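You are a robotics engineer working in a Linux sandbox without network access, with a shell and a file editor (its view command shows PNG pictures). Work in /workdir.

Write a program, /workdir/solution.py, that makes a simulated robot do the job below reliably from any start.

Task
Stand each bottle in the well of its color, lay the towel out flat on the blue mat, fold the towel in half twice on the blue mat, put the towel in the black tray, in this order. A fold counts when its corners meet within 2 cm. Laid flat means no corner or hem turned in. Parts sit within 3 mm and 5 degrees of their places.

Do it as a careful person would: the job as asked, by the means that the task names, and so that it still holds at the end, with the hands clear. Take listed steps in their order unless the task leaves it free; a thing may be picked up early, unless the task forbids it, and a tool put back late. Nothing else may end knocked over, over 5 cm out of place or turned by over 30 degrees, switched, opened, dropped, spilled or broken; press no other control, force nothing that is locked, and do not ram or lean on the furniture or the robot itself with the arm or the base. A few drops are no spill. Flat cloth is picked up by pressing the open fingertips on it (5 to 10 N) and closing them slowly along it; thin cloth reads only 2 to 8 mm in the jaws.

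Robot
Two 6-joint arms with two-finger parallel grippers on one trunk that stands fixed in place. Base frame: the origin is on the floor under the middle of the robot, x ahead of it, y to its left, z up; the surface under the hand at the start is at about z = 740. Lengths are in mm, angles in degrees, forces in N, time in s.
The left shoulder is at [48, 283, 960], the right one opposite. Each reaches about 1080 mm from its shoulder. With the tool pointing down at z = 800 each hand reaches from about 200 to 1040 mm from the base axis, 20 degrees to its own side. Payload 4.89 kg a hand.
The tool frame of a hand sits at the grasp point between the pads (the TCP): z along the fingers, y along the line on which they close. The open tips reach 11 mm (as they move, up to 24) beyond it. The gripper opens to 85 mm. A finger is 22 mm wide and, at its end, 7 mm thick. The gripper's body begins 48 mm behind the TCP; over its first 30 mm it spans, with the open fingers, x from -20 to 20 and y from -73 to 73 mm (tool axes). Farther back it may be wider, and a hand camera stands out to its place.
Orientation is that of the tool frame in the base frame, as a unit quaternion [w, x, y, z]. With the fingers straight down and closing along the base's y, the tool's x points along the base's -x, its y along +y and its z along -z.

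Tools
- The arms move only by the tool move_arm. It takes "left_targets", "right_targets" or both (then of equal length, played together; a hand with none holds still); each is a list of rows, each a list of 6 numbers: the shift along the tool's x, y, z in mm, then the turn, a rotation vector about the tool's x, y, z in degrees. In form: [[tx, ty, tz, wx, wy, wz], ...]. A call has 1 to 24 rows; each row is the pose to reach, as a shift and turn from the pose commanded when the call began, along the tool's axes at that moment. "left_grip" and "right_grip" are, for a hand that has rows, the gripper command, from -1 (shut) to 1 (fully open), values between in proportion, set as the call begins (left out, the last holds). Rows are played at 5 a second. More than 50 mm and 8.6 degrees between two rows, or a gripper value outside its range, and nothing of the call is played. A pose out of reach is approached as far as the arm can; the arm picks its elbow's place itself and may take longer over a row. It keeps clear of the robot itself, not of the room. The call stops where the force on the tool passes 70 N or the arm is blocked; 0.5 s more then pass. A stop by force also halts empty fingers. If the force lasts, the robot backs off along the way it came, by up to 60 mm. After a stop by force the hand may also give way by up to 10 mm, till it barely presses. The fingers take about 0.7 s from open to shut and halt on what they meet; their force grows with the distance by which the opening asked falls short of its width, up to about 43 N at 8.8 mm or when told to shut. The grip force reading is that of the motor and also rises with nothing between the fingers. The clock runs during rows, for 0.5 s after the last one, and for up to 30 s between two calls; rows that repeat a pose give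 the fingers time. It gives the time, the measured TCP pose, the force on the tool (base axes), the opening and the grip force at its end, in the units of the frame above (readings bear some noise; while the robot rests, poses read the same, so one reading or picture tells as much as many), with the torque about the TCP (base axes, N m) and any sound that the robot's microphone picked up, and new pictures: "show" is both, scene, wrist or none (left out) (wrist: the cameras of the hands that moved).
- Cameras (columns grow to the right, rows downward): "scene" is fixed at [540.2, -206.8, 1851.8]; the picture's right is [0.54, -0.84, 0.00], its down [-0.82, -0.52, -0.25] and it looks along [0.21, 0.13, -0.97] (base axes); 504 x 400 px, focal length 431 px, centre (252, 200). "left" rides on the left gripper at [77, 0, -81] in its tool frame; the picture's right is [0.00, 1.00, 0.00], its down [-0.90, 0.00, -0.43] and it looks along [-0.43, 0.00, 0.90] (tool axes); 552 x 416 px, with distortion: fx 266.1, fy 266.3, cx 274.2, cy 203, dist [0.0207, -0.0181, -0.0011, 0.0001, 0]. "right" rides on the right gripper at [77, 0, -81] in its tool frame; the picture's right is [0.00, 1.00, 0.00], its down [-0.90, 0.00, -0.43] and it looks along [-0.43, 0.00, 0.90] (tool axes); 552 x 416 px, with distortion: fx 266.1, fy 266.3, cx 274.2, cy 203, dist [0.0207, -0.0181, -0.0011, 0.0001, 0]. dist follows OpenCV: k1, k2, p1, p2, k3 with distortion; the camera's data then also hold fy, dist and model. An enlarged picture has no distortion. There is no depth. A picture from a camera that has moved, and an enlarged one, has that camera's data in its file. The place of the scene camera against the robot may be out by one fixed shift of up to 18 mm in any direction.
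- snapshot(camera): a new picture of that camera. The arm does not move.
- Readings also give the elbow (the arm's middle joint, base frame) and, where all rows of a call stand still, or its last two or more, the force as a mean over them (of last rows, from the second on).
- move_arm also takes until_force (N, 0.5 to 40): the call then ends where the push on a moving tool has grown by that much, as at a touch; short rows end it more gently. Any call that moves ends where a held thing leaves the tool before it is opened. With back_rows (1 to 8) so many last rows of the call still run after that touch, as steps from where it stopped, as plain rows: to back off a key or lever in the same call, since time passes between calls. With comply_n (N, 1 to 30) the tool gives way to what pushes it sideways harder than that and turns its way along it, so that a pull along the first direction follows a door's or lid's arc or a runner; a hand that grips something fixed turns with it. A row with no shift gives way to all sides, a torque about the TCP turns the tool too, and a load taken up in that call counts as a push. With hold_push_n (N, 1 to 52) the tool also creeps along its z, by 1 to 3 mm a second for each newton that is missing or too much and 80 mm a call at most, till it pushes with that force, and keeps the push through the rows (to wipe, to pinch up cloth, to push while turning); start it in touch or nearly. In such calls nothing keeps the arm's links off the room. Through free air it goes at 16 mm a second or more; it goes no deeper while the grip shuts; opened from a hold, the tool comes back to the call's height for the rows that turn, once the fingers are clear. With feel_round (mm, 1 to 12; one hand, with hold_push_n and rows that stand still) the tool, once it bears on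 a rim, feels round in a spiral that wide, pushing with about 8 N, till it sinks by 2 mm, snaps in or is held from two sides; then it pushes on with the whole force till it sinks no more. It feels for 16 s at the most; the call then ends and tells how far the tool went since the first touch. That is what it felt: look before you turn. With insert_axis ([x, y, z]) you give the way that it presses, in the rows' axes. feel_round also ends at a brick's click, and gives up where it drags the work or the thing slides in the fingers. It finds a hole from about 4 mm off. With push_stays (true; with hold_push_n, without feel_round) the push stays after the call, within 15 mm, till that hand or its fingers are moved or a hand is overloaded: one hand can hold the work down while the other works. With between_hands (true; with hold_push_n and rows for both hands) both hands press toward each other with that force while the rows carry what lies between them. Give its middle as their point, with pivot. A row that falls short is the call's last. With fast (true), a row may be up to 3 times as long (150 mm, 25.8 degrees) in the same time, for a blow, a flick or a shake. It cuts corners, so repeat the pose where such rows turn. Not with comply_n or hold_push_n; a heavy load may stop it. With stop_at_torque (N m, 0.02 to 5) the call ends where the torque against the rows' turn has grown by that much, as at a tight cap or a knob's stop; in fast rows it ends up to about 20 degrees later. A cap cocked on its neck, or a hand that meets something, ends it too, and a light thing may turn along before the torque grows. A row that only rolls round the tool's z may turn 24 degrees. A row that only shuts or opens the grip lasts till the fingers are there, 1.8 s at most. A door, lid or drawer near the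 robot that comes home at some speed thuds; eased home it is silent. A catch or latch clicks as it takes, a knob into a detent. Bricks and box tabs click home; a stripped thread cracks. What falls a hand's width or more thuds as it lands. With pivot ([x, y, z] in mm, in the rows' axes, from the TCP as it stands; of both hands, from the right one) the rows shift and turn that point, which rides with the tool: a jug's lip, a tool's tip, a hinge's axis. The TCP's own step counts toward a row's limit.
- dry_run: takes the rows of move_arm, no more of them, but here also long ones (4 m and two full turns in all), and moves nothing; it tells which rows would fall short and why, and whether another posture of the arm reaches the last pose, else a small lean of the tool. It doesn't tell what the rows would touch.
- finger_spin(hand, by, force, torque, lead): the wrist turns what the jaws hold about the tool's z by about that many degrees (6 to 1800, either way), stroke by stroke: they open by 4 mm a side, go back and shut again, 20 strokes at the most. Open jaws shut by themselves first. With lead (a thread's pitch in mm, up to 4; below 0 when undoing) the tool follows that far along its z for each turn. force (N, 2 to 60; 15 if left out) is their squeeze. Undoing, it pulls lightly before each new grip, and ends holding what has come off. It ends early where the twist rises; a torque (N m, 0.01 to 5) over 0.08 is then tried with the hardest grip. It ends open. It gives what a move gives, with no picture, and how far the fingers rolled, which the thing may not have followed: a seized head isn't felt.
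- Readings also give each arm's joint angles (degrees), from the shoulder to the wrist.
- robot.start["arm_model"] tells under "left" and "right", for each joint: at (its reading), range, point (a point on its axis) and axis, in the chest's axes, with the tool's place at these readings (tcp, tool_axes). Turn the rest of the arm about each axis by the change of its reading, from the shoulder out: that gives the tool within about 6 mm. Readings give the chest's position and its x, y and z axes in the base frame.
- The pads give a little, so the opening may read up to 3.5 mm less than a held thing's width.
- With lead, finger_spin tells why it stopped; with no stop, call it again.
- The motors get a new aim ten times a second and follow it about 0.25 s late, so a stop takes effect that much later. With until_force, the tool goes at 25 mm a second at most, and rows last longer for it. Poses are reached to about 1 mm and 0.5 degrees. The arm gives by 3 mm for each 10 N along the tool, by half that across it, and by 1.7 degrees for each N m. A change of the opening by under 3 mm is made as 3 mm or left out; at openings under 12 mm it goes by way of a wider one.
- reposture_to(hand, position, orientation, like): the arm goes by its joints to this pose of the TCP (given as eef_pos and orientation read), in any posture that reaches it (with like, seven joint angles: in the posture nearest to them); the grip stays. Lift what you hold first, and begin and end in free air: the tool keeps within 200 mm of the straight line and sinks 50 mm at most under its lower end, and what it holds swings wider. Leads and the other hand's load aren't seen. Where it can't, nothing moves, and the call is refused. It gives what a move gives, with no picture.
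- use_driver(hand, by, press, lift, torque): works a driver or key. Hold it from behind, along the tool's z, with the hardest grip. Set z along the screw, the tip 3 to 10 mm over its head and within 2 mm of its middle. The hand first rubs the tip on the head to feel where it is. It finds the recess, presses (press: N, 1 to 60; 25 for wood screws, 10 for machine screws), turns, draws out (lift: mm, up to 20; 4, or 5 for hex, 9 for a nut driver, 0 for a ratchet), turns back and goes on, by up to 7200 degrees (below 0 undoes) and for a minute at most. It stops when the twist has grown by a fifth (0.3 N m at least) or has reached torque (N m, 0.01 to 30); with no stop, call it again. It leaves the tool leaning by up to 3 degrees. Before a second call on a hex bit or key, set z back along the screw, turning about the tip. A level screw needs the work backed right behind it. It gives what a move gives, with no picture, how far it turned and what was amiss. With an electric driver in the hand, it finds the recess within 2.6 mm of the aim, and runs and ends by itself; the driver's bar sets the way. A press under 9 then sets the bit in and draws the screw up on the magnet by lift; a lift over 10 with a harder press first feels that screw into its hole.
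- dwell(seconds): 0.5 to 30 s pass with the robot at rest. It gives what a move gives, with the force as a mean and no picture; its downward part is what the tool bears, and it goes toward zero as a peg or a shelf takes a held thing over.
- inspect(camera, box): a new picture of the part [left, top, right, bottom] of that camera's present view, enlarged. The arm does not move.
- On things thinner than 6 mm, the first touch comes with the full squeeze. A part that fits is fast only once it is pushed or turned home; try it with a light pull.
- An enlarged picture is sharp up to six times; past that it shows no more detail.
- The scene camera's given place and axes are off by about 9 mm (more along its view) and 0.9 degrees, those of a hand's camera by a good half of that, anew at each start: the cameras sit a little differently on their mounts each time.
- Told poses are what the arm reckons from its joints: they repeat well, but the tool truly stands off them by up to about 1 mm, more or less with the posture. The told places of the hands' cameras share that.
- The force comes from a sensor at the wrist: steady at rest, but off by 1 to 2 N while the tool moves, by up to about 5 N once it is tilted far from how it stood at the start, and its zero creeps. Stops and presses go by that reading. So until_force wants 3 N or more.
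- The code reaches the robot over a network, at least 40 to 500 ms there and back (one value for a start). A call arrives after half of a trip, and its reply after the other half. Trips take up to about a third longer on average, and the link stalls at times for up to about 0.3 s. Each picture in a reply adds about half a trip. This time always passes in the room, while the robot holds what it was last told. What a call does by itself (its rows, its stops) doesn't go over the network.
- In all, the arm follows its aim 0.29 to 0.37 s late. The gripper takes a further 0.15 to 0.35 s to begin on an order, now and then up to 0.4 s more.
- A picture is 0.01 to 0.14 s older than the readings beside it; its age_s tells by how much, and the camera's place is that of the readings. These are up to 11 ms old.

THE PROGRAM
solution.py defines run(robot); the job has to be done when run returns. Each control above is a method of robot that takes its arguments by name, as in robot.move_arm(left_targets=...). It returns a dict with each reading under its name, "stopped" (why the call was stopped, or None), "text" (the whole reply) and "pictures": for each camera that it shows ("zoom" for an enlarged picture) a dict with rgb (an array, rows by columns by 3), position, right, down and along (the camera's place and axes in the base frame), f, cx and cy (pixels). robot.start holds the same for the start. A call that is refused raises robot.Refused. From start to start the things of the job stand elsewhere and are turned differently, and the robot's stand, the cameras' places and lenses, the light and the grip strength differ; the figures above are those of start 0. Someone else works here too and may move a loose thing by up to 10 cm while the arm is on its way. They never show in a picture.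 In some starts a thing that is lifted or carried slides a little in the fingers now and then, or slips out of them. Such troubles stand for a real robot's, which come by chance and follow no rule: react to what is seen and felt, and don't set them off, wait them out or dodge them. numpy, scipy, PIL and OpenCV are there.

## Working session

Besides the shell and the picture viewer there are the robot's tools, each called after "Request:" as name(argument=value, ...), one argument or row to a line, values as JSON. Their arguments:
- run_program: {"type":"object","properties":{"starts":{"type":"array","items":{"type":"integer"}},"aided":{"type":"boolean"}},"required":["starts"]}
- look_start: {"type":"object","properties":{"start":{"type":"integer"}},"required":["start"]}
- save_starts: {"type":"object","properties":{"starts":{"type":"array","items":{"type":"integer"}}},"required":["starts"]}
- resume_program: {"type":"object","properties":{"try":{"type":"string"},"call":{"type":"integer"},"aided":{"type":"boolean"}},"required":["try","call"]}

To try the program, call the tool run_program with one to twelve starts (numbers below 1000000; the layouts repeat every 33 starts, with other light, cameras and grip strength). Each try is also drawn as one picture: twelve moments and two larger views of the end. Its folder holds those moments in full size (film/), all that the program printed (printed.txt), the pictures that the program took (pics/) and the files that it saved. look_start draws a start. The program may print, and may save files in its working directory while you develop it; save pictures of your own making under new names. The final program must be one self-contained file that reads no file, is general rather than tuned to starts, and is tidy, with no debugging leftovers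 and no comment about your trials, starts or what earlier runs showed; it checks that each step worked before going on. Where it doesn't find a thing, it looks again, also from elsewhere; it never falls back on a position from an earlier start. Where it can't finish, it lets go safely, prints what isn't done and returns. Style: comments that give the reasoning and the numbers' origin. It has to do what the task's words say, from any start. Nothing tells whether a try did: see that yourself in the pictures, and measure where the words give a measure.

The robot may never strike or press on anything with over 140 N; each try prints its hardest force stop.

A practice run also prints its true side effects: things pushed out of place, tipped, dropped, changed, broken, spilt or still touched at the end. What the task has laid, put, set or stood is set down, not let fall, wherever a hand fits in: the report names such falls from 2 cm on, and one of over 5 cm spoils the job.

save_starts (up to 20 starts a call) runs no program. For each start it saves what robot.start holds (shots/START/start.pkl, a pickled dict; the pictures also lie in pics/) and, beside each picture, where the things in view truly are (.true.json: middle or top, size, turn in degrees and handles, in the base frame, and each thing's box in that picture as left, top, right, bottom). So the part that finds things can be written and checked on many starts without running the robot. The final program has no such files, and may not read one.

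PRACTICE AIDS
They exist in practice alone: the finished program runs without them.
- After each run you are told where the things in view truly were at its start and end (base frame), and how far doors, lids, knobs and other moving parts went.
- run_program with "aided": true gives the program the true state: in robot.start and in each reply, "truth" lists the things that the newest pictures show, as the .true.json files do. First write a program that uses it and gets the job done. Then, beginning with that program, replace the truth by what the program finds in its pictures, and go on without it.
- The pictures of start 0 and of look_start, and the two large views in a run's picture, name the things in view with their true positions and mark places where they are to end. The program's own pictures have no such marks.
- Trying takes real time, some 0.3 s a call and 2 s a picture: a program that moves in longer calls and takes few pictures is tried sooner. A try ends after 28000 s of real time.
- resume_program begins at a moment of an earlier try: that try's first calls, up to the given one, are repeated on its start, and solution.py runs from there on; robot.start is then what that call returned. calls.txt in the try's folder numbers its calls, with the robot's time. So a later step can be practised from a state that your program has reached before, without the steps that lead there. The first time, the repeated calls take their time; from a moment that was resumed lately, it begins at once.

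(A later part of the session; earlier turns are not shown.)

```bash
cd /workdir/dev/parts; cat 70_spread.py 80_fold.py 90_run.py
```

```text
# ---------------------------------------------------------------- step 2: laying the towel flat

class Spreader:
    """Gravity sorts the towel out. Hung from one corner, its lowest point is the opposite one;
    stretched between those two and laid down, it shows the other two; and hung from the ends of
    a long hem, it can be laid flat. How far the hands get apart tells which corners they hold."""

    INSET, WIDTH = 30.0, 55.0       # a corner is pinched this far inside its tip, from this opening
    LONG_SPAN = 324.0               # between the fingertips; 225 for a short hem, 434 for a diagonal
    HANG_Z = 1045.0                 # the towel then hangs just clear of the table

    def __init__(self, cloth):
        self.cloth, self.bench, self.body = cloth, cloth.bench, cloth.body
        self.offsets = {}           # each hand's yaw against the inward direction of its corner
        self.wipes = 0

    @property
    def middle(self):
        """Where the towel is to lie: near the robot, for reach, and away from the caddy."""
        return self.cloth.mat + [-25.0, 8.0]

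    # ---- judging

    @staticmethod
    def sides(corners):
        """Lengths of the right, far, left and near side, less what they are on a flat towel."""
        return np.array([dist(corners[k].point, corners[(k + 1) % 4].point) - TOWEL_SIZE[k % 2] for k in range(4)])

    def is_open(self, outline):
        """All four corners show, and it lies on the mat: the rest can be wiped out."""
        corners = outline.four_corners()
        return (min(corner.score for corner in corners) > 0.25 and outline.area > 0.75 * TOWEL_SIZE.prod()
                and (np.abs(self.sides(corners)) < 55).all() and abs(outline.box()[0][2]) < 12
                and self.bench.inside("mat", MAT_SIZE, outline.points, 3).all())

    def is_flat(self, outline):
        """A corner or hem that is turned in takes away a sharp, striped corner or 20 mm of a side.
        A smooth towel measures 96 % of its area, as the outline runs just inside the hem."""
        corners, lenient = outline.four_corners(), self.wipes >= 2
        return (self.is_open(outline) and min(corner.score for corner in corners) > 0.55
                and self.sides(corners).min() > (-16 if lenient else -11)
                and outline.area > (0.92 if lenient else 0.945) * TOWEL_SIZE.prod())

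    # ---- one round

    def improve(self, outline):
        if self.is_open(outline) and self.wipes < 4:
            self.wipes += 1
            return self.smooth(outline)
        self.wipes = 0
        pair = self.long_hem(outline)
        if pair:
            side = self.body_side(pair["left"], pair["right"].point)
            self.take(pair, self.aims(side))
        else:
            side = 0
            self.take_diagonal(outline)
        for _ in range(3):
            span = self.stretch(side)
            if abs(span - self.LONG_SPAN) < 35:
                return self.lay_flat(span, side or 1)
            side = self.change_corner(span)
        raise Spoiled("no long hem was got hold of")

    # ---- corners

    @staticmethod
    def aims(side):
        """Headings into the cloth from the two held corners when the towel trails toward +x
        (side 1) or -x (side -1), or is stretched along its diagonal (0)."""
        return {hand: -SIDE[hand] * (90 - 45 * side) for hand in HANDS}

    @staticmethod
    def body_side(left_corner, right_point):
        """The side on which the towel trails once the hem between the hands runs along y."""
        return 1 if cross(right_point - left_corner.point, left_corner.inward) > 0 else -1

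    def grip(self, hand, corner, aim):
        """The fingers close across the corner, or askew where room or reach want it."""
        inward = heading(corner.inward)
        yaws = {inward + flip + skew: abs(skew) for skew in (0, 15, -15, 30, -30, 45, -45) for flip in (0, 180)}
        return self.cloth.touch_pose(hand, corner.point + self.INSET * corner.inward, yaws, self.WIDTH, wrap(aim - inward))

    def long_hem(self, outline):
        """Two of the towel's own corners whose long hems run toward each other, or None."""
        best, best_score = None, 0.45
        for left, right in itertools.permutations(outline.corners, 2):
            line = right.point - left.point
            side = self.body_side(left, right.point)
            if (line[1] < 0 and 280 < np.linalg.norm(line) < 410 and cross(line, right.inward) * side > 0
                    and min(unit(line) @ left.hem, -unit(line) @ right.hem) > 0.75):
                score = min(left.score, right.score) * np.interp(np.linalg.norm(line), [280, 385], [0.6, 1.0])
                pair = {"left": left, "right": right}
                if score > best_score and all(self.grip(hand, pair[hand], self.aims(side)[hand]) for hand in HANDS):
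                    best, best_score = pair, score
        return best

    def take(self, corners, aims):
        """Pinches a corner with each of these hands, after a near look at it."""
        grips = {hand: self.grip(hand, corner, aims[hand]) for hand, corner in corners.items()}
        if not all(grips.values()):
            raise Spoiled("a corner is out of reach")
        self.bench.travel({hand: pose.backed(80) for hand, (pose, _) in grips.items()}, height=920.0,
                          widths=dict.fromkeys(corners, self.WIDTH), rest=1, show="wrist")
        poses = {}
        for hand, corner in corners.items():
            pose, yaw = grips[hand]
            outline = self.cloth.outline(self.body.view(hand), corner.point, 130)
            seen = outline and outline.corner_near(corner.point, 22)
            log("near look", hand, corner, seen, "yaw", yaw)  #DEV
            if seen and seen.inward @ corner.inward > 0.8:
                shift = seen.point + self.INSET * seen.inward - (corner.point + self.INSET * corner.inward)
                pose, corner = pose.shifted(at_height(shift, 0.0)), seen
            elif not outline or not -15 < outline.covers(corner.point) < 15:
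                raise Spoiled("the towel has been moved")
            poses[hand], self.offsets[hand] = pose, yaw - heading(corner.inward)
        self.cloth.pinch(poses, self.WIDTH)

    def holding_at(self, hand, xy, z, aim):
        return self.body.arms[hand].leaning(at_height(xy, z), aim + self.offsets[hand])

    def lifted(self, hand, by):
        pose = self.body.pose(hand)
        return self.body.arms[hand].leaning(pose.tip + by * UP, self.body.arms[hand].coordinates(pose)[6])

    # ---- moves

    def take_diagonal(self, outline):
        """The left hand hangs the towel from the likeliest corner and draws it out along y; the
        right one takes the far end."""
        def promise(corner):    # a tip that stands out from the heap is likely to lie in one layer
            return corner.score + dist(corner.point, outline.centre) / 300 - corner.angle / 400

        corners = sorted(outline.corners, key=promise, reverse=True)
        corner = next((c for c in corners if self.grip("left", c, -90)), None)
        if corner is None:
            return self.fetch(outline)
        self.bench.park(["right"])
        self.take({"left": corner}, {"left": -90})
        # The diagonal is 495 mm long. Drawn 480 mm along, the towel's end is dragged a little and lies flat.
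        start = np.array([self.cloth.mat[0] - 45, max(self.cloth.mat[1] - 60, -120)])
        self.cloth.carry({"left": [self.lifted("left", 200), self.holding_at("left", start + [0, 250], 1190, -90),
                                   self.holding_at("left", start, 1190, -90)]}, rest=3)
        self.cloth.carry({"left": [self.holding_at("left", start + [0, y], z, -90)
                                   for y, z in ((15, 1140), (230, 880), (400, 785), (480, 775))]}, step=30)
        outline, tip = self.cloth.look(), self.body.pose("left").tip[:2]
        ends = [c for c in outline.corners if dist(c.point, tip) > 230]
        if not ends:
            raise Spoiled("the towel did not hang out")
        self.take({"right": max(ends, key=lambda c: dist(c.point, tip) + 50 * c.score)}, {"right": 90})

    def fetch(self, outline):
        """The right hand takes a towel that lies beyond the left one's reach; it is then put down on the mat."""
        self.bench.park(["left"])
        grip = self.cloth.touch_pose("right", outline.points.mean(0), dict.fromkeys(range(-90, 91, 30), 0), self.WIDTH)
        if grip:
            self.bench.travel({"right": grip[0].backed(80)}, widths={"right": self.WIDTH})
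            self.cloth.pinch({"right": grip[0]}, self.WIDTH)
        raise Spoiled("the towel lay out of reach")

    def spread_to(self, xy, z, span, side):
        aims = self.aims(side)
        return {hand: self.holding_at(hand, xy + [0, SIDE[hand] * span / 2], z, aims[hand]) for hand in HANDS}

    def span(self):
        return dist(*(self.body.pose(hand).tip for hand in HANDS))

    def stretch(self, side):
        """Lifts the towel and draws the hands apart till it pulls. Returns their distance."""
        middle, slack = self.middle + [0, 20 if side else 80], min(self.span() - 25, 390)
        up = self.spread_to(middle, self.HANG_Z, slack, side)
        # Rising by different ways, the hands must not get farther apart than they are.
        self.cloth.carry({hand: [self.lifted(hand, 110), up[hand]] for hand in HANDS}, step=30, rest=2)
        taut = self.cloth.carry(self.spread_to(middle, self.HANG_Z, 480, side), step=5, until_force=3.5)
        log("span", self.span(), taut)  #DEV
        peek(self.body, "stretched")  #DEV
        if not taut:
            raise Spoiled("the towel never came taut")
        return self.span()

    def change_corner(self, span):
        """Lays the towel down toward the robot, so that its free corners trail, and moves the left
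        hand to the one at the other end of the right hand's long hem. Returns the towel's side."""
        end = self.cloth.mat + [-150, 90]
        steps = [self.spread_to(end + [x, 0], z, span - 10, 0) for x, z in ((215, 1000), (205, 940), (80, 810), (0, 758))]
        self.cloth.carry({hand: [step[hand] for step in steps] for hand in HANDS}, step=25)
        self.cloth.let_go(["left"], 45.0)
        outline, held = self.cloth.look(), self.body.pose("right").tip[:2]

        def promise(corner):    # the held corner's own tip lies some 25 mm beyond the fingers
            line = held - corner.point
            return corner.score * (1 + max(0, unit(line) @ corner.hem)) - abs(np.linalg.norm(line) - 370) / 150

        for corner in sorted(outline.corners, key=promise, reverse=True):
            side = self.body_side(corner, held)
            if corner.score > 0.3 and dist(corner.point, held) > 240 and self.grip("left", corner, self.aims(side)["left"]):
                self.take({"left": corner}, self.aims(side))
                return side
        raise Spoiled("no free corner shows")

    def lay_flat(self, span, side):
        """The free hem meets the mat first; the hands then draw away from it and down at about
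        45 degrees, 25 mm farther than the towel is wide, so that it is dragged smooth."""
        end = self.middle - [side * 112, 0]
        steps = [self.spread_to(end + [side * x, 0], z, span - 8, side)
                 for x, z in ((295, self.HANG_Z), (285, 980), (125, 838), (42, 778), (0, 752))]
        for hand, aim in self.aims(side).items():
            yaws = {aim + self.offsets[hand] + skew: abs(skew) for skew in (0, 15, -15, 30, -30, 45, -45)}
            level = self.cloth.touch_pose(hand, steps[-1][hand].tip[:2], yaws, self.WIDTH)
            if level:
                steps[-1][hand] = level[0].backed(10)
        self.cloth.carry(steps[0], step=30, rest=3)
        self.cloth.carry({hand: [step[hand] for step in steps[1:]] for hand in HANDS}, step=25)
        self.cloth.unpinch(HANDS, self.WIDTH)

    def smooth(self, outline):
        """Wipes the ends of the shorter long hem out to where they belong; the rest holds by its weight."""
        near_right, far_right, far_left, near_left = outline.four_corners()
        hems = [{"left": near_left, "right": near_right}, {"left": far_left, "right": far_right}]
        loose, firm = sorted(hems, key=lambda hem: dist(hem["left"].point, hem["right"].point))
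        along = unit(firm["left"].point - firm["right"].point)
        outward = left_of(along) * np.sign(cross(along, loose["left"].point - firm["left"].point))
        middle = (firm["left"].point + firm["right"].point) / 2 + TOWEL_SIZE[0] * outward
        strokes = {}
        for hand, corner in loose.items():
            out = unit(outward + SIDE[hand] * along)
            shift = middle + SIDE[hand] * along * TOWEL_SIZE[1] / 2 - corner.point + 3 * out
            grip = self.cloth.touch_pose(hand, corner.point - 24 * out + shift, dict.fromkeys(range(-135, 180, 45), 0), 0.0)
            if grip:
                strokes[hand] = grip[0].shifted(at_height(-shift, 0.0)), shift
        log("wipe", {hand: s[1] for hand, s in strokes.items()})  #DEV
        if strokes:
            self.bench.travel({hand: pose.backed(40) for hand, (pose, _) in strokes.items()}, height=920.0,
                              widths=dict.fromkeys(strokes, 0.0))
            self.cloth.wipe(strokes, 0.0, 4.0)
# ---------------------------------------------------------------- steps 3 and 4: folding, and the tray

class Folder:
    """Each fold is pinched up at both ends of its own line and lifted, so that the halves hang
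    side by side, and is then laid down like a sheet. The corners are never touched and stay smooth."""

    WIDTH = 60.0        # from this opening a pinch gathers the same 20 mm from either side
    HEM_TILT = 32.0     # at 18 degrees or less the fingers only catch the upper of two hems
    STRIP = 9.0         # of the lower hem must lie bare for the fingers' edges

    def __init__(self, cloth):
        self.cloth, self.bench, self.body = cloth, cloth.bench, cloth.body

    # ---- judging

    @staticmethod
    def fits(outline, size, under, over):
        """Whether the outline is a full rectangle of about this size. Halves whose corners miss
        each other by 20 mm make it 10 mm longer, or 20 mm wider."""
        excess = outline.box()[1] - size
        return bool((excess > -np.array(under)).all() and (excess < over).all() and outline.area > 0.88 * np.prod(size))

    def is_half(self, outline):
        return self.fits(outline, TOWEL_SIZE / [1, 2], (12, 14), (15, 9))

    def is_quarter(self, outline):
        return self.fits(outline, TOWEL_SIZE / 2, (22, 14), (12, 16))

    # ---- the folding move

    def course(self, poses, turn, axis, stations):
        """The hands' ways when they turn the line between them back by `turn` and carry its middle
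        through the stations. Where one falls short it swings about that line, which runs along
        `axis`. Returns the ways with the largest swing, or None."""
        middle = np.mean([pose.tip for pose in poses.values()], axis=0)
        square = rotation(-turn * UP)
        paths, largest = {hand: [] for hand in poses}, 0
        for hand, pose in poses.items():
            for station in stations:
                tip = station + at_height(square @ (pose.tip - middle), 0.0)
                for swing in sorted(range(-45, 46, 5), key=abs):
                    axes = rotation(swing * np.array(axis)) @ square @ pose.axes
                    step = Pose(tip - tip_reach(0) * axes[:, 2], axes)
                    if self.body.arms[hand].reaches(step):
                        break
                else:
                    return None
                paths[hand].append(step)
                largest = max(largest, abs(swing))
        return paths, largest

    def hang_and_lay(self, turn, axis, stations):
        """The first two stations lift the towel, the others lay it down."""
        course = self.course({hand: self.body.pose(hand) for hand in HANDS}, turn, axis, stations)
        if course is None:
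            raise Spoiled("the fold is out of reach")
        peek(self.body, "pinched")  #DEV
        self.cloth.carry({hand: path[:2] for hand, path in course[0].items()}, step=22, rest=4)
        peek(self.body, "hanging")  #DEV
        self.cloth.carry({hand: path[2:] for hand, path in course[0].items()}, step=16, rest=1)
        peek(self.body, "down")  #DEV
        self.cloth.let_go(HANDS)

    # ---- first fold

    def plan_first(self, near, far, turn):
        """Which hand takes the far hem, and how it leans: the poses and the stations of the lay.
        The halves are 180 mm long; drawn 235 mm along, the lower one is dragged taut."""
        across, best = polar(turn), None
        centre = (near + far) / 2
        for shift in (0, -20, 20):
            end = np.array([self.cloth.mat[0] - 25, self.cloth.mat[1] + 150 + shift])
            stations = [at_height(centre, MAT_Z + 110)] + [at_height(end - [0, y], MAT_Z + z) for y, z in
                                                            ((235, 215), (222, 175), (110, 75), (45, 25), (0, 10))]
            for far_hand, near_hand in (HANDS, HANDS[::-1]):
                for tilt in (25, 32, 39):
                    poses = {far_hand: tip_pose(far - 14 * across, MAT_Z + LAYER, turn, tilt, self.WIDTH),
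                             near_hand: tip_pose(near + 14 * across, MAT_Z + LAYER, turn, 25, self.WIDTH)}
                    course = self.course(poses, turn, (1, 0, 0), stations)
                    if course and all(self.body.arms[hand].reaches(pose) for hand, pose in poses.items()):
                        cost = course[1] + tilt + abs(shift)
                        if best is None or cost < best[0]:
                            best = cost, poses, stations
        log("fold plan", best)  #DEV
        if best is None:
            raise Spoiled("the long hems are out of reach")
        return best[1:]

    def fold_first(self, outline):
        near_right, far_right, far_left, near_left = (corner.point for corner in outline.four_corners())
        near, far = (near_right + near_left) / 2, (far_right + far_left) / 2
        across = unit(far - near)
        near, far = outline.side_at(near, -across), outline.side_at(far, across)
        poses, stations = self.plan_first(near, far, heading(across))
        self.bench.travel({hand: pose.backed(100) for hand, pose in poses.items()}, height=900.0,
                          widths=dict.fromkeys(HANDS, self.WIDTH), rest=1, show="wrist")
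        near_hand = min(HANDS, key=lambda hand: poses[hand].point[0])
        self.confirm(near_hand, [near_right, near_left])
        self.cloth.pinch(poses, self.WIDTH)
        self.hang_and_lay(heading(across), (1, 0, 0), stations)

    def confirm(self, hand, corners):
        """Makes sure, just before the fingers go down, that nobody has moved the towel."""
        outline = self.cloth.outline(self.body.view(hand), corners, 100)
        gaps = [np.linalg.norm(outline.points - corner, axis=1).min() if outline else np.inf for corner in corners]
        log("confirm", gaps, [outline.corner_near(c, 15) for c in corners] if outline else None)  #DEV
        if max(gaps) > 10:
            raise Spoiled("the towel has been moved")

    # ---- second fold

    def bare_strip(self, hem, along):
        """Strokes the upper layer back till a strip of the lower hem lies bare, so that the edges
        of the fingers land on the lower layer and gather both. Returns the middle of that hem."""
        hover = edge_pose(hem, MAT_Z + 25, along, self.HEM_TILT, self.WIDTH)
        for stroke in range(5):
            self.body.move({"right": hover}, step=15, rest=2, show="wrist")
            view = self.body.view("right")
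            offset = hem_offset(view, hem, -along, 35)
            if offset is None:
                break
            hem = hem - offset * along
            strips = [ledge(view, hem + side * left_of(along) * self.WIDTH / 2, -along, 7) for side in (-1, 1)]
            tlog("strip", offset, strips)  #DEV
            if min(strips) > self.STRIP - 2:
                return hem
            pose = edge_pose(hem + (max(strips) + 5) * along, MAT_Z + 2 * LAYER, along, self.HEM_TILT, self.WIDTH)
            self.cloth.wipe({"right": (pose, (self.STRIP - min(strips) + 2) * along)}, self.WIDTH, 5.0)
        raise Spoiled("the lower hem would not show")

    def fold_second(self, outline):
        """The right hand takes the two hems, the left one the first fold. The halves are 130 mm
        long and spread as they hang: it takes a draw of 220 mm to pull the lower one taut."""
        near_right, far_right, far_left, near_left = (corner.point for corner in outline.four_corners())
        hem, fold = (near_right + far_right) / 2, (near_left + far_left) / 2
        along = unit(fold - hem)
        hem, fold = outline.side_at(hem, -along), outline.side_at(fold, along)
        poses = {"right": edge_pose(hem, MAT_Z, along, self.HEM_TILT, self.WIDTH),
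                 "left": edge_pose(fold - 4 * along, MAT_Z + LAYER, -along, 25, self.WIDTH)}
        for hand, pose in poses.items():
            if not self.body.arms[hand].reaches(pose) or self.bench.clearance(pose.point + hand_points(self.WIDTH) @ pose.axes.T) < 5:
                raise Spoiled("there is no room for the second fold")
        self.bench.travel({hand: pose.backed(100) for hand, pose in poses.items()}, height=900.0,
                          widths=dict.fromkeys(HANDS, self.WIDTH), rest=1, show="wrist")
        self.confirm("right", [near_right, far_right])
        hem = self.bare_strip(hem, along)
        poses["right"] = edge_pose(hem + along, MAT_Z + LAYER / 2, along, self.HEM_TILT, self.WIDTH)
        self.cloth.pinch(poses, self.WIDTH)
        end = self.cloth.mat + [-160, 50]
        stations = [at_height((hem + fold) / 2, MAT_Z + 120)] + [at_height(end + [x, 0], MAT_Z + z) for x, z in
                                                                  ((220, 170), (220, 140), (140, 75), (60, 20), (0, 11))]
        self.hang_and_lay(heading(along) - 90, (0, 1, 0), stations)

    # ---- the tray

    SCOOP_WIDTH, SCOOP_LEAN, SCOOP_OUTSIDE, SCOOP_FOLLOW = 36.0, 12.0, 8.0, 0.5

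    def scoop(self, outline):
        """Takes the middle of the second fold, which joins all four layers. The hand leans so that
        its outer finger slides on the mat, and follows the closing fingers so that the inner one
        stays put: if it moved, it would drag the top layer along."""
        pose, _ = outline.box()
        inward, width = polar(pose[2]), self.SCOOP_WIDTH
        fold = outline.side_at(pose[:2], -inward, 20)
        axes = tool_axes(pose[2] + 90, self.SCOOP_LEAN, pose[2])
        lowest = (width / 2 + 7) * abs(axes[2, 1])
        grip = Pose(at_height(fold + (width / 2 - self.SCOOP_OUTSIDE) * inward, MAT_Z + lowest) - tip_reach(width) * axes[:, 2], axes)
        self.bench.travel({"right": grip.backed(100)}, height=900.0, widths={"right": width}, rest=1, show="wrist")
        self.confirm("right", [corner.point for corner in outline.four_corners()[::3]])
        self.cloth.touch({"right": grip}, 3.0)
        self.cloth.holding.add("right")
        start = self.body.pose("right")
        for opening in np.linspace(width, 0, 4)[1:]:
            closed = width - max(opening, 4)
            shift = at_height(self.SCOOP_FOLLOW * closed * inward, -closed / 2 * abs(axes[2, 1]) + 0.8)
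            self.body.move({"right": start.shifted(shift)}, rest=1, widths={"right": opening})
        peek(self.body, "scooped")  #DEV

    def put_in_tray(self, outline):
        """The packet only lies flat in the tray with its fold along the long wall. So it is hung
        over the far wall and drawn toward the near one, which pulls all its layers taut again."""
        self.scoop(outline)
        arm, tray = self.body.arms["right"], self.bench.poses["tray"]
        across = wrap(tray[2], 180)

        def over(u, z, lean):
            tip = at_height(tray[:2] + u * polar(across), z)
            for more in range(0, 45, 5):
                axes = tool_axes(across + 90, lean + more, across)
                pose = Pose(tip - tip_reach(0) * axes[:, 2], axes)
                if arm.reaches(pose, 20):
                    break
            return arm.nearest(pose)

        here = self.body.pose("right")
        lift = [here.shifted(np.array(shift, float)) for shift in ((-10, 0, 30), (40, 0, 130), (90, 0, 220))]
        self.cloth.carry({"right": lift + [over(60, 990, 15), over(125, 930, 25)]}, step=25, rest=4)
        peek(self.body, "over the tray")  #DEV
        self.cloth.carry({"right": [over(115, TRAY_RIM_Z + 110, 25), over(40, TRAY_RIM_Z + 48, 10),
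                                    over(-25, TRAY_FLOOR_Z + 26, -5), over(-62, TRAY_FLOOR_Z + 14, -10)]}, step=14, rest=1)
        self.cloth.let_go(["right"])

    def look_in_tray(self):
        tray = self.bench.poses["tray"]
        view = self.bench.look_from({"right": (tray[0] - 20, tray[1], 960, 0)})["right"]
        outline = self.cloth.outline(view, tray[:2], 220)
        self.cloth.noted(outline)  #DEV
        return outline

    def is_in_tray(self, outline):
        return outline and self.is_quarter(outline) and self.bench.inside("tray", TRAY_SIZE, outline.points, 6).all()
# ---------------------------------------------------------------- the whole job

TOWEL_STEPS = ("lay the towel flat", "fold it once", "fold it a second time", "put it in the tray")


class TowelJob:
    """Looks at the towel before every move and does the next step only if the last one shows as
    done. Whatever goes wrong, it starts over by laying the towel flat."""

    ROUNDS = 40

    def __init__(self, bench):
        self.bench, self.cloth = bench, Cloth(bench)
        self.spreader, self.folder = Spreader(self.cloth), Folder(self.cloth)
        self.done = 0       # steps seen to be done
        self.tried = 0      # steps carried out

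    def run(self):
        for _ in range(self.ROUNDS):
            try:
                if self.advance():
                    return
            except Spoiled as trouble:
                log("SPOILED", trouble)  #DEV
                self.cloth.put_down()
        raise GiveUp("too many tries")

    def advance(self):
        """One look and one move. True once the towel lies folded in the tray."""
        folder, tried = self.folder, self.tried
        if tried == 4 and folder.is_in_tray(folder.look_in_tray()):
            self.done = 4
            return True
        outline = self.cloth.look()
        if tried == 3 and folder.is_quarter(outline):
            self.done, move = 3, folder.put_in_tray
        elif tried == 2 and folder.is_half(outline):
            self.done, move = 2, folder.fold_second
        elif self.spreader.is_flat(outline):
            self.done, move = 1, folder.fold_first
        else:
            self.done, move = 0, self.spreader.improve
        log("== step", self.done, move.__name__, f"#{_CALLS[0]}")  #DEV
        STEP_HOOK(self)  #DEV
        self.tried = self.done
        move(outline)
        self.tried = self.done + 1
        return False


def run(robot):
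    robot = Spy(robot)  #DEV
    bench = Bench(Body(robot))
    bench.survey()
    left_over = BottleSorter(bench).run()
    dump_bench(bench)  #DEV
    log("== bottles done", left_over, f"#{_CALLS[0]}")  #DEV
    job = TowelJob(bench)
    job.run()
    bench.park()
```

```bash
cd /workdir/dev; for f in xp.py mk.sh r1.py seq.py vv.py t_out.py views.py bseq.py; do echo "=== $f"; cat $f; done
```

```text
=== xp.py
# helpers for experiments (appended after the dev build)
def resume(robot, folder, calls=0):
    robot = Spy(robot); _CALLS[0] = calls
    d = _pickle.load(open(f"/workdir/runs/{folder}/bench.pkl", "rb"))
    robot.start.setdefault("arm_model", d["arm_model"])
    body = Body(robot); bench = Bench(body)
    body.fixes = d["fixes"]; bench.poses = d["poses"]; bench.bottles = {c: Bottle(*b) for c, b in d["bottles"].items()}
    bench.near_edge = d.get("near_edge", bench.poses["mat"][0] - 208)
    dump_bench(bench)
    return body, bench

P = lambda *p: np.array(p, float)
import os
def claim(n):
    for k in range(n):
        try:
            os.close(os.open(f"/workdir/dev/claims/{k}", os.O_CREAT | os.O_EXCL)); return k
        except FileExistsError: pass
    return 0
=== mk.sh
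#!/bin/bash
cd /workdir/dev; cat xp.py $1 > /tmp/runner.py; python3 build.py dev /tmp/runner.py
=== r1.py
def run(robot):
    body, bench = resume(robot, "008_start0", 152)
    job = TowelJob(bench); job.tried = 2; MAX_STEPS[0] = 2
    try: job.run()
    except DevStop: pass
    print(job.done)
=== seq.py
import sys,re,glob
# compact history of the towel part of the runs
for f in sys.argv[1:]:
    out=[]; on=False
    for l in open(f+'/log.txt'):
        if 'bottles done' in l: on=True; out.append(l.strip()[3:])
        m=re.match(r'T #(\d+) (\S+) (\[\[.*?\]\]) (\S+) (\S+) d01',l)
        if m and m[2]=='look':
            a=re.search(r'v(\d+) area (\S+)',l); out.append(f'[{m[4]} a{float(a[2]):.2f} v{a[1]}]')
        elif m and m[2] in('down',): out.append('down:'+' '.join(re.findall(r'd\d\d \d+',l)))
        elif l.startswith('== step'): out.append('\n   '+' '.join(l.split()[3:]))
        elif l.startswith('span'): out.append('span%.0f'%float(l.split()[1]))
        elif l.startswith('SPOILED'): out.append('!!'+re.sub(r'; the comm.*','',l[8:].strip())[-40:])
        elif l.startswith('wipe'): out.append('wipe')
    print(f.split('/')[-1],' '.join(out))
=== vv.py
import pickle,glob,json,numpy as np,cv2
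import build; exec(build.source(True))
LOGFILE=None
from dbg import tile
def load(f):
    d=pickle.load(open(f,'rb')); v=View(d['camera'],d['picture'],d['fix'],d['gain']); v.state=d['state']; return v
def pose_of(v,h=None):
    h=h or v.camera; w,x,y,z=v.state[h+'_orientation']
    return Pose(np.array(v.state[h+'_eef_pos'],float),Rotation.from_quat([x,y,z,w]).as_matrix())
def pic(png,fix):
    import json
    d=json.load(open(png[:-4]+'.json')); d['rgb']=cv2.imread(png)[...,::-1]
    return View('x',d,fix)
def ortho(v,x0,x1,y0,y1,cell=1.0,z=744.):
    xs=np.arange(x1,x0,-cell); ys=np.arange(y1,y0,-cell)
    return v.color_at(at_height(np.stack(np.meshgrid(xs,ys,indexing='ij'),-1),z))
def draw(o,low,high,true=None,cell=1.5,text=None):
    im=np.clip(ortho(o.view,low[0],high[0],low[1],high[1],cell,o.z),0,255).astype(np.uint8).copy()
    px=lambda p:(int(round((high[1]-p[1])/cell)),int(round((high[0]-p[0])/cell)))
    for p in o.points[::4]: cv2.circle(im,px(p),0,(255,255,255),-1)
    for c in o.corners:
        col=(255,0,0) if c.score>0.5 else (255,200,0)
        cv2.line(im,px(c.point),px(c.point+25*c.inward),col,1); 
        if c.score>0.3: cv2.line(im,px(c.point),px(c.point+40*c.hem),(255,0,255),1)
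        cv2.putText(im,f'{c.score:.1f}',tuple(np.add(px(c.point-16*c.inward),(-10,4))),0,0.4,col,1)
    if true is not None:
        for p in true: cv2.circle(im,px(p),3,(0,255,255),1)
    if text: cv2.putText(im,text,(3,12),0,0.42,(255,255,255),1)
    return im
=== t_out.py
from vv import *
np.set_printoptions(precision=2,suppress=True,linewidth=200)
def outl(run,n,about=None):
    v=load(f'../runs/{run}/v{n:03d}.pkl'); b=pickle.load(open(f'../runs/{run}/bench.pkl','rb'))
    bench=Bench(None); bench.poses=b['poses']; bench.near_edge=b['near_edge']; c=Cloth(bench)
    t=[t for t in v.state['truth'] or [] if t['name']=='towel']
    return c.outline(v,about),(np.array(t[0]['own_corners'],float) if t else None),c
if __name__=='__main__':
  for s,n in ((15,81),(15,110),(7,83),(3,69),(19,53),(9,94),(2,93),(18,43),(18,54),(1,52),(19,41)):
    o,t,c=outl(f'038_start{s}',n)
    print(s,n,round(o.area/TOWEL_SIZE.prod(),3),round(o.open_share(),2),o.box()[1].round(),[round(k.score,1) for k in o.four_corners()],np.array([np.linalg.norm(t[:,:2]-k.point,axis=1).min() for k in o.four_corners()]).round(),Spreader.sides(o.four_corners()).round())
  for s,n in ((0,122),(10,57),(9,104),(16,59),(14,83),(2,72),(15,74),(15,103),(1,55),(1,74),(7,59),(7,76),(10,44),(19,44),(19,70),(3,79),(3,53)):
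    o,t,c=outl(f'038_start{s}',n); cs=sorted([k for k in o.corners if k.point[0]>c.mat[0]-40],key=lambda k:-k.point[1])
    print(s,n,[(round(k.score,1),round(o.stripe_runs_on(k),2)) for k in cs])
=== views.py
# usage: views.py cols run:view ...   -> pics/m.png, views from above with the true corners
import sys
from vv import *
def sheet(items,cols,cell=1.7,box=None):
    ims=[]
    for it in items:
        run,n=it.rsplit(':',1)
        run=run if 'start' in run else '%s_start%s'%tuple(run.split('s'))
        v=load(f'../runs/{run}/v{int(n):03d}.pkl'); b=pickle.load(open(f'../runs/{run}/bench.pkl','rb'))
        mx,my=b['poses']['mat'][:2]
        t=[t for t in v.state['truth'] or [] if t['name']=='towel']
        c=np.array(t[0]['own_corners']) if t else None
        cy=my+30 if c is None else (c[:,1].max()+c[:,1].min())/2
        low,high=np.array([mx-240,cy-290]),np.array([mx+210,cy+290])
        im=np.clip(ortho(v,low[0],high[0],low[1],high[1],cell,745.),0,255).astype(np.uint8).copy()
        px=lambda p:(int(round((high[1]-p[1])/cell)),int(round((high[0]-p[0])/cell)))
        if c is not None:
            for k,p in enumerate(c):
                cv2.circle(im,px(p),4,(255,0,0),1); cv2.putText(im,str(k),tuple(np.add(px(p),(5,-3))),0,0.4,(255,255,0),1)
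        cv2.putText(im,it+(f" {t[0]['lies_open']}" if t else ''),(3,12),0,0.42,(255,255,255),1)
        ims.append(im)
    while len(ims)%cols: ims.append(np.zeros_like(ims[0]))
    out=np.vstack([np.hstack(ims[i:i+cols]) for i in range(0,len(ims),cols)])
    cv2.imwrite('../pics/m.png',out[...,::-1])
if __name__=='__main__':
    sheet(sys.argv[2:],int(sys.argv[1]))
=== bseq.py
import sys,re
for f in sys.argv[1:]:
    out=[];c=0
    for l in open(f+'/log.txt'):
        if 'bottles done' in l: out.append(l.strip()[3:]); break
        m=re.match(r'  \[#(\d+)',l)
        if m:
            c=m[1]
            if 'held thing' in l: out.append(f'SLIP#{c}')
            elif 'stopped' in l and 'as was asked' not in l: out.append(f'STOP#{c}')
            elif 'feel_round' in l: out.append(f'feel#{c}')
        elif l.startswith('== bottle'): out.append('|'+l.split()[2][:3]+l.split()[3])
        elif l.startswith('plan'): out.append('none' if l.strip()=='plan None' else l[7].upper()+re.findall(r'float64\((-?\d+)|int64\((-?\d+)',l)[1][1]+('' if 'None' in l else 's'))
        elif l.startswith('released'):
            if float(l.split()[1])<0.5: out.append('rel%.1f'%float(l.split()[1]))
        elif l.startswith('bottle') and c!=0 and int(c)>12: out.append('?'+l.split()[1][:3]+('-' if 'None' in l else ''))
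    print(f[-7:],' '.join(out))
```

```bash
cd /workdir/dev; for f in t_fake.py fake.py pinches.py; do echo "=== $f"; cat $f; done; ls /workdir/runs | tr '\n' ' '; nproc; free -g | head -2
```

```text
=== t_fake.py
from fake import *
import fake, vv, sys
vv.log=lambda *a:None; vv.keep_view=lambda v,p,b:setattr(v,'number',0)
H=TOWEL_SIZE/2
for mat in ((815,-15),(815,85),(815,-115),(865,-115)):
    print(mat); m=np.array(mat,float)
    f,body,bench=setup(mat); job=TowelJob(bench); c,sp,fo=job.cloth,job.spreader,job.folder
    def attempt(name,fn):
        try: fn()
        except Spoiled as e: print('   SPOILED',name,e); c.put_down()
        report(f,bench,name)
    for side,xs in ((1,(-40,8,3)),(-1,(30,8,-3))):
        f.shape=[(np.r_[m+xs[:2],xs[2]],-H,H)]; f.spans=[324]; sp.wipes=9
        o=c.look(); attempt('relay',lambda:sp.improve(o))
    f.shape=[(np.r_[m+(-25,8),2],-H,H)]
    o=c.look(); print('   flat',sp.is_flat(o),sp.sides(o.four_corners())); attempt('smooth',lambda:sp.smooth(o))
    attempt('fold1',lambda:fo.fold_first(o))
    f.shape=[(np.r_[m+(-25,150),1],-H,H*[1,0])]
    vv.ledge=lambda *a:10.0
    o=c.look(); print('   half',fo.is_half(o),o.box()); attempt('fold2',lambda:fo.fold_second(o))
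    f.shape=[(np.r_[m+(-175,150),1],H*[0,-1],H*[1,0])]
    o=c.look(); print('   quarter',fo.is_quarter(o),o.box()); attempt('tray',lambda:fo.put_in_tray(o))
    f.shape=[(np.r_[placed([-74,99],bench.poses['tray']),10],H*[0,-1],H*[1,0])]
    print('   in tray',fo.is_in_tray(fo.look_in_tray()))
    o=c.look(); attempt('fetch',lambda:sp.improve(o))
    # heap -> cone -> triangle
    f.shape=[(np.r_[m+(40,330),40],-H,H*[0.1,-0.1])]
    o=c.look(); carry=c.carry; stage=[0]
    def look2(look=c.look):
        t=body.pose('left').tip[:2]; r=body.pose('right').tip[:2]
        if c.holding=={'left'}: f.shape=[(np.r_[t+(0,-450),45]+np.r_[turned(H,45),0],-H,H*[-0.2,-0.2])]
        if c.holding=={'right'}: f.shape=[(np.r_[r+(205,290),-38]-np.r_[turned(H,-38),0],H*[0,-0.8],H)]
        return look()
    c.look=look2; f.spans=[434,324]
    attempt('unfold',lambda:sp.improve(o))
=== fake.py
# kinematic stand-in for catching python errors and checking reach; draws the towel as flat polygons
from vv import *
import vv
D=pickle.load(open('/workdir/runs/008_start0/bench.pkl','rb'))
S0=pickle.load(open('/workdir/shots/0/start.pkl','rb'))
class Fake:
    class Refused(Exception): pass
    def __init__(s,mat):
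        s.start={k:v for k,v in S0.items() if k!='pictures'}; s.st=dict(s.start); s.st['text']=''; s.mat=np.array(mat,float); s.shape=None; s.spans=[434,324]; s.n=0; s.bad=[]
        s.arms={h:Arm(h,S0) for h in HANDS}; s.on_open=None; s.track=[]
    def pose(s,h):
        w,x,y,z=s.st[h+'_orientation']; return Pose(np.array(s.st[h+'_eef_pos'],float),Rotation.from_quat([x,y,z,w]).as_matrix())
    def render(s,cam,box=None):
        if cam=='scene':
            p=dict(S0['pictures']['scene']); H,W=400,504
            if box is not None:
                k=W/(box[2]-box[0]); p.update(f=p['f']*k,cx=(p['cx']-box[0])*k,cy=(p['cy']-box[1])*k)
        else:
            P_=s.pose(cam); H,W=416,552
            p=dict(position=P_.point+P_.axes@CAMERA_IN_TOOL,right=P_.axes@[0,1,0],down=P_.axes@unit([-.9,0,-.43]),along=P_.axes@unit([-.43,0,.9]),f=266.,cx=276.,cy=208.)
        u,v=np.meshgrid(np.arange(W)+.5,np.arange(H)+.5)
        r=((u-p['cx'])/p['f'])[...,None]*np.array(p['right'])+((v-p['cy'])/p['f'])[...,None]*np.array(p['down'])+np.array(p['along'])
        o=np.array(p['position']); xy=(o+r*((744-o[2])/np.minimum(r[...,2],-1e-3))[...,None])[...,:2]
        im=np.zeros((H,W,3),np.uint8); im[:]=(96,132,96)
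        im[(np.abs(xy-s.mat)<np.array(MAT_SIZE)/2).all(-1)]=(60,90,150)
        for pose,lo,hi in s.shape:
            q=local(xy,pose); m=((q>lo)&(q<hi)).all(-1)
            im[m]=(175,165,140); im[m&(np.abs(wrap(q[...,0],45))<3)]=(50,70,130)
        p['rgb']=im; return p
    def snapshot(s,camera): return dict(pictures={camera:s.render(camera)})
    def inspect(s,camera,box): return dict(pictures={'zoom':s.render(camera,box)})
    def move_arm(s,**k):
        s.n+=1; st=dict(s.st); st['stopped']=None; st['pictures']={}
        hands=[h for h in HANDS if h+'_targets' in k]; o={h:s.pose(h) for h in hands}; last={h:np.zeros(6) for h in hands}
        assert len({len(k[h+'_targets']) for h in hands})==1
        for i in range(len(k[hands[0]+'_targets'])):
            now={}
            for h in hands:
                r=np.array(k[h+'_targets'][i]); 
                ang=np.linalg.norm(rotvec(rotation(last[h][3:]).T@rotation(r[3:])))
                if dist(r[:3],last[h][:3])>50 or ang>8.6: s.bad.append(('row',s.n,h,dist(r[:3],last[h][:3]),ang))
                last[h]=r; p=now[h]=Pose(o[h].point+o[h].axes@r[:3],o[h].axes@rotation(r[3:]))
                if not s.arms[h].reaches(p,0): s.bad.append(('reach',s.n,h,p.point.round(),np.round(s.arms[h].posture(p))))
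                s.track.append((s.n,h,p,st[h+'_width']))
            if 'until_force' in k and len(hands)==2 and dist(now['left'].tip,now['right'].tip)>s.spans[0]:
                st['stopped']='force'; s.spans=s.spans[1:]+s.spans[:1]; break
        for h in hands:
            p=now[h]; st[h+'_eef_pos']=p.point.tolist(); x,y,z,w=Rotation.from_matrix(p.axes).as_quat(); st[h+'_orientation']=[w,x,y,z]
            st[h+'_force']=(-k.get('hold_push_n',0)*p.axes[:,2]).tolist()
            if h+'_grip' in k: st[h+'_width']=max(2.0,(k[h+'_grip']+1)/2*85)
        s.st=st
        if k.get('show'): st['pictures']={c:s.render(c) for c in (hands if k['show']=='wrist' else ['scene'])}
        return st
def setup(mat,caddy=(-117,-309,5),tray=(113,-409,10)):
    f=Fake(mat); body=Body(f); bench=Bench(body); m=np.array([*mat,0.])
    bench.poses=dict(mat=m,caddy=m+caddy,tray=m+tray); bench.near_edge=mat[0]-208
    bench.bottles={c:Bottle(c,bench.well(c),UP) for c in COLOR_NAMES}
    return f,body,bench
def report(f,bench,name):
    cl=min((bench.clearance(p.point+hand_points(w)@p.axes.T),n,h) for n,h,p,w in f.track) if f.track else None
    print('  ',name,'calls',f.n,'clear',cl and (round(cl[0]),cl[1],cl[2]),'BAD' if f.bad else '',f.bad[:2],len(f.bad)); f.bad=[]; f.track=[]
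=== pinches.py
# all corner pinches of some runs: near view with the fingers' footprints, final width and whether it slipped at once
import sys,re
from vv import *
def pinches(run):
    L=open(f'../runs/{run}/log.txt').read().split('\n'); out=[]
    for i,l in enumerate(L):
        if l.startswith('near look'):
            hand=l.split()[2]; H=hand[0].upper(); yaw=float(l.split('yaw')[-1])
            n=int([x for x in L[max(0,i-3):i] if x.strip().startswith('view') and hand in x][-1].split()[1])
            rest=[]
            for x in L[i+1:]:
                if x.startswith('  [#'): 
                    rest.append(x)
                    if 'hold_push_n' not in x and len(rest)>1: break
                if x.startswith('SPOILED'): break
            if len(rest)<4: continue
            g=lambda x:(np.array(re.search(H+r'\[([^\]]*)\]',x)[1].split(),float),float(re.search(H+r'\[.*? w([\d.]+)',x)[1]))
            p,_=g(rest[1]); w=g(rest[-2])[1]; w2=g(rest[-1])[1]
            out.append(dict(run=run,n=n,hand=hand,yaw=yaw,p=p,w=w,w2=w2,slip='held thing' in rest[-1] and hand+' hand' in rest[-1],call=re.search(r'#(\d+)',rest[1])[1],ws=[g(r)[1] for r in rest[1:]]))
    return out
def picture(d,R=75,cell=0.75):
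    v=load(f"../runs/{d['run']}/v{d['n']:03d}.pkl"); p=d['p']
    im=np.clip(ortho(v,p[0]-R,p[0]+R,p[1]-R,p[1]+R,cell,745.),0,255).astype(np.uint8).copy()
    px=lambda q:(int(round((p[1]+R-q[1])/cell)),int(round((p[0]+R-q[0])/cell)))
    for s in(-1,1):
        q=placed(np.array([[-11,27.5*s],[11,27.5*s],[11,34.5*s],[-11,34.5*s]]),(p[0],p[1],d['yaw']))
        cv2.polylines(im,[np.array([px(x) for x in q])],True,(255,0,0),1)
    cv2.putText(im,f"{d['run'][9:]}#{d['call']}{d['hand'][0]} w{d['w']}>{d['w2']}"+(' SLIP' if d['slip'] else ''),(2,11),0,0.38,(255,255,0),1)
    return im
if __name__=='__main__':
    P=[d for r in sorted(glob.glob('../runs/'+sys.argv[1]+'_start*')) for d in pinches(r.split('/')[-1])]
    print(len(P),'pinches; slips',sum(d['slip'] for d in P))
    print(np.histogram([d['w'] for d in P],[-1,0.1,1,2,3,4,5,7,10,30]))
    bad=[d for d in P if d['slip'] or d['w']<1.6]
    good=[d for d in P if not d['slip'] and d['w']>2.5][::12]
    tile([picture(d) for d in (bad+good)[:28]],7)
002_start1 003_start0 004_start0 005_start0 005_start1 005_start15 005_start16 005_start6 005_start7 006_start0 007_start0 008_start0 008_start1 008_start10 008_start14 008_start15 008_start16 008_start18 008_start19 008_start2 008_start3 008_start7 008_start8 009_start0 010_start0 011_start0 012_start0 013_start0 014_start0 015_start0 016_start0 017_start0 018_start0 019_start0 020_start0 021_start0 022_start0 023_start0 024_start0 025_start0 026_start0 027_start0 028_start0 029_start0 030_start0 031_start0 032_start0 033_start0 034_start0 035_start0 036_start0 037_start0 038_start0 038_start1 038_start10 038_start14 038_start15 038_start16 038_start18 038_start19 038_start2 038_start3 038_start7 038_start9 2
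               total        used        free      shared  buff/cache   available
Mem:               3           0           3           0           0           3
```

```bash
cd /workdir/dev; python3 seq.py ../runs/038_start{0,7,15,3} | cut -c1-260; python3 bseq.py ../runs/038_start*
```

```text
038_start0 bottles done [10] #170 [0.27 a0.27 v98] 
   improve #174 [0.3 a0.30 v101] span400 [0.41 a0.51 v104] span415 [0.47 a0.57 v107] span317 [0.48 a0.45 v110] 
   improve #241 [0.33 a0.33 v113] span305 [0.37 a0.34 v116] 
   improve #277 [0.45 a0.45 v119] span471 [0.53 a0.58 v122] span336 [0.53 a0.49 v125] 
   improve #328 [0.47 a0.46 v128] span474 [0.39 a0.44 v131] span390 [0.37 a0.48 v134] !!no free corner shows
038_start7 bottles done [] #91 [0.27 a0.27 v41] 
   improve #95 [0.36 a0.48 v44] span414 [0.26 a0.23 v47] span457 [0.36 a0.33 v50] span304 [0.39 a0.36 v53] 
   improve #164 [0.5 a0.60 v56] span476 [0.49 a0.49 v59] span331 [0.88 a0.86 v62] 
   improve #214 span355 [0.9 a0.87 v66] 
   improve #237 !!ight hand): the held thing left the tool [0.24 a0.23 v70] 
   improve #255 [0.35 a0.45 v73] span469 [0.47 a0.45 v76] span331 [0.88 a0.86 v79] 
   improve #307 wipe [0.97 a0.94 v81] 
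   improve #316 wipe [0.99 a0.96 v83] 
   fold_first #324 down:d01 297 d23 298 d03 1 d12 11 [0.46 a0.45 v86] 
   improve #342 [0.47 a0.59 v89] span478 [0.53 a0.50 v92] span331
038_start15 bottles done [] #121 [0.27 a0.27 v68] 
   improve #125 [0.49 a0.50 v71] span463 [0.5 a0.40 v74] span326 [0.89 a0.87 v77] 
   improve #174 wipe [0.97 a0.95 v79] 
   improve #183 wipe [1.0 a0.97 v81] 
   fold_first #191 down:d01 297 d23 298 d03 21 d12 40 [0.51 a0.50 v84] 
   improve #209 [0.38 a0.36 v87] span473 [0.54 a0.43 v90] !!left hand): the held thing left the tool [0.37 a0.34 v93] 
   improve #253 !!the towel did not hang out [0.31 a0.28 v97] 
   improve #272 [0.51 a0.52 v100] span460 [0.51 a0.51 v103] span325 [0.89 a0.86 v106] 
   improve #326 wipe [0.98 a0.95 v108] 
   improve #334 wipe [1.0 a0.97 v110] 
   fold_first #343
038_start3 bottles done [] #83 [0.3 a0.30 v41] 
   improve #87 [0.32 a0.33 v44] span479 !!the towel never came taut [0.43 a0.39 v47] 
   improve #116 [0.51 a0.52 v50] span468 [0.5 a0.44 v53] span244 [0.33 a0.24 v56] span330 [0.54 a0.51 v59] 
   improve #183 span299 [0.78 a0.76 v63] 
   improve #206 span347 [0.9 a0.89 v67] 
   improve #229 wipe [0.98 a0.97 v69] 
   improve #238 !!ight hand): the held thing left the tool [0.33 a0.31 v73] 
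   improve #255 [0.35 a0.36 v76] span471 [0.5 a0.56 v79] span334 [0.81 a0.79 v82] 
   improve #307 !!left hand): the held thing left the tool [0.25 a0.24 v86] 
   improve #325 [0.49 a0.52 v89] span476 [0.48 a0.43 v92] span231 [0.35 a0.31 v95] span335 [0.49 a0.47 v98] 
   improve #393
_start0 |whi1 R0 |yel1 L15s |yel2 R0 |ora1 R0 |red1 R0 |pur1 R0 SLIP#54 ?pur ?blu ?gre |pur2 R0 |blu1 R0 feel#80 feel#87 feel#93 |blu2 R0 feel#114 feel#119 feel#124 SLIP#126 ?blu ?gre |blu3 R45s ?blu ?gre |gre1 R0 |blu4 R45s ?blu |blu5 R45s ?blu |blu6 R45s ?blu |blu7 R45s ?blu bottles done [10] #170
_start1 |whi1 R0 |yel1 R0 |ora1 R15 |red1 R0 |pur1 R0 |blu1 R0 |gre1 R0 bottles done [] #67
start10 |whi1 R0 |yel1 R15 |ora1 R0 |red1 R0 |pur1 R15 |blu1 R0 |gre1 L15s |gre2 R0 bottles done [] #76
start14 |whi1 R0 |yel1 R0 |ora1 R0 |red1 R0 SLIP#37 ?red ?pur ?blu ?gre |red2 R0 |pur1 R0 |blu1 R15 |gre1 R15 bottles done [] #77
start15 |whi1 R25s |whi2 R0 SLIP#18 ?whi ?yel ?ora ?red ?pur ?blu ?gre |whi3 R0 feel#30 |yel1 R15 |ora1 R0 SLIP#46 ?ora ?red ?pur ?blu ?gre |ora2 R0 |red1 R0 SLIP#63 ?red ?pur ?blu ?gre |red2 R0 feel#76 feel#82 |pur1 R0 |blu1 R0 |gre1 R0 SLIP#108 ?gre |gre2 R0 bottles done [] #121
start16 |whi1 R25s |whi2 R0 |yel1 R0 |ora1 R35s |ora2 R0 |red1 R0 |pur1 R0 |blu1 R0 |gre1 R15 bottles done [] #85
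start18 |whi1 R15 |yel1 R0 |ora1 L15s |ora2 R0 |red1 R0 |pur1 R0 STOP#60 |blu1 R0 STOP#70 |gre1 L0s |gre2 R0 bottles done [] #92
start19 |whi1 R15 STOP#14 |yel1 R0 |ora1 R0 |red1 R15 |pur1 L15s |pur2 R0 |blu1 R0 STOP#69 |gre1 R0 bottles done [] #80
_start2 |whi1 R0 |yel1 R0 |ora1 R25s |ora2 R0 |red1 R0 |pur1 R0 SLIP#53 ?pur ?blu ?gre |pur2 R45s |pur3 R0 |blu1 R0 |gre1 R0 feel#89 bottles done [] #92
_start3 |whi1 L15s |whi2 R0 |yel1 R0 |ora1 R0 |red1 R0 |pur1 R0 |blu1 R0 |gre1 R25s |gre2 R0 bottles done [] #83
_start7 |whi1 R0 |yel1 R0 |ora1 R15 |red1 L0s |red2 R0 feel#51 |pur1 L0s |pur2 R0 |blu1 R0 |gre1 R0 bottles done [] #91
_start9 |whi1 R0 feel#14 |yel1 R15 SLIP#27 ?yel ?ora ?red ?pur ?blu ?gre |yel2 none ?yel ?ora ?red ?pur ?blu ?gre |yel3 none ?yel ?ora ?red ?pur ?blu ?gre |ora1 R0 |red1 R0 |pur1 R0 feel#67 |blu1 R15 STOP#77 |gre1 R0 |yel4 none ?yel |yel5 none ?yel |yel6 none ?yel |yel7 none ?yel bottles done [8] #108
```

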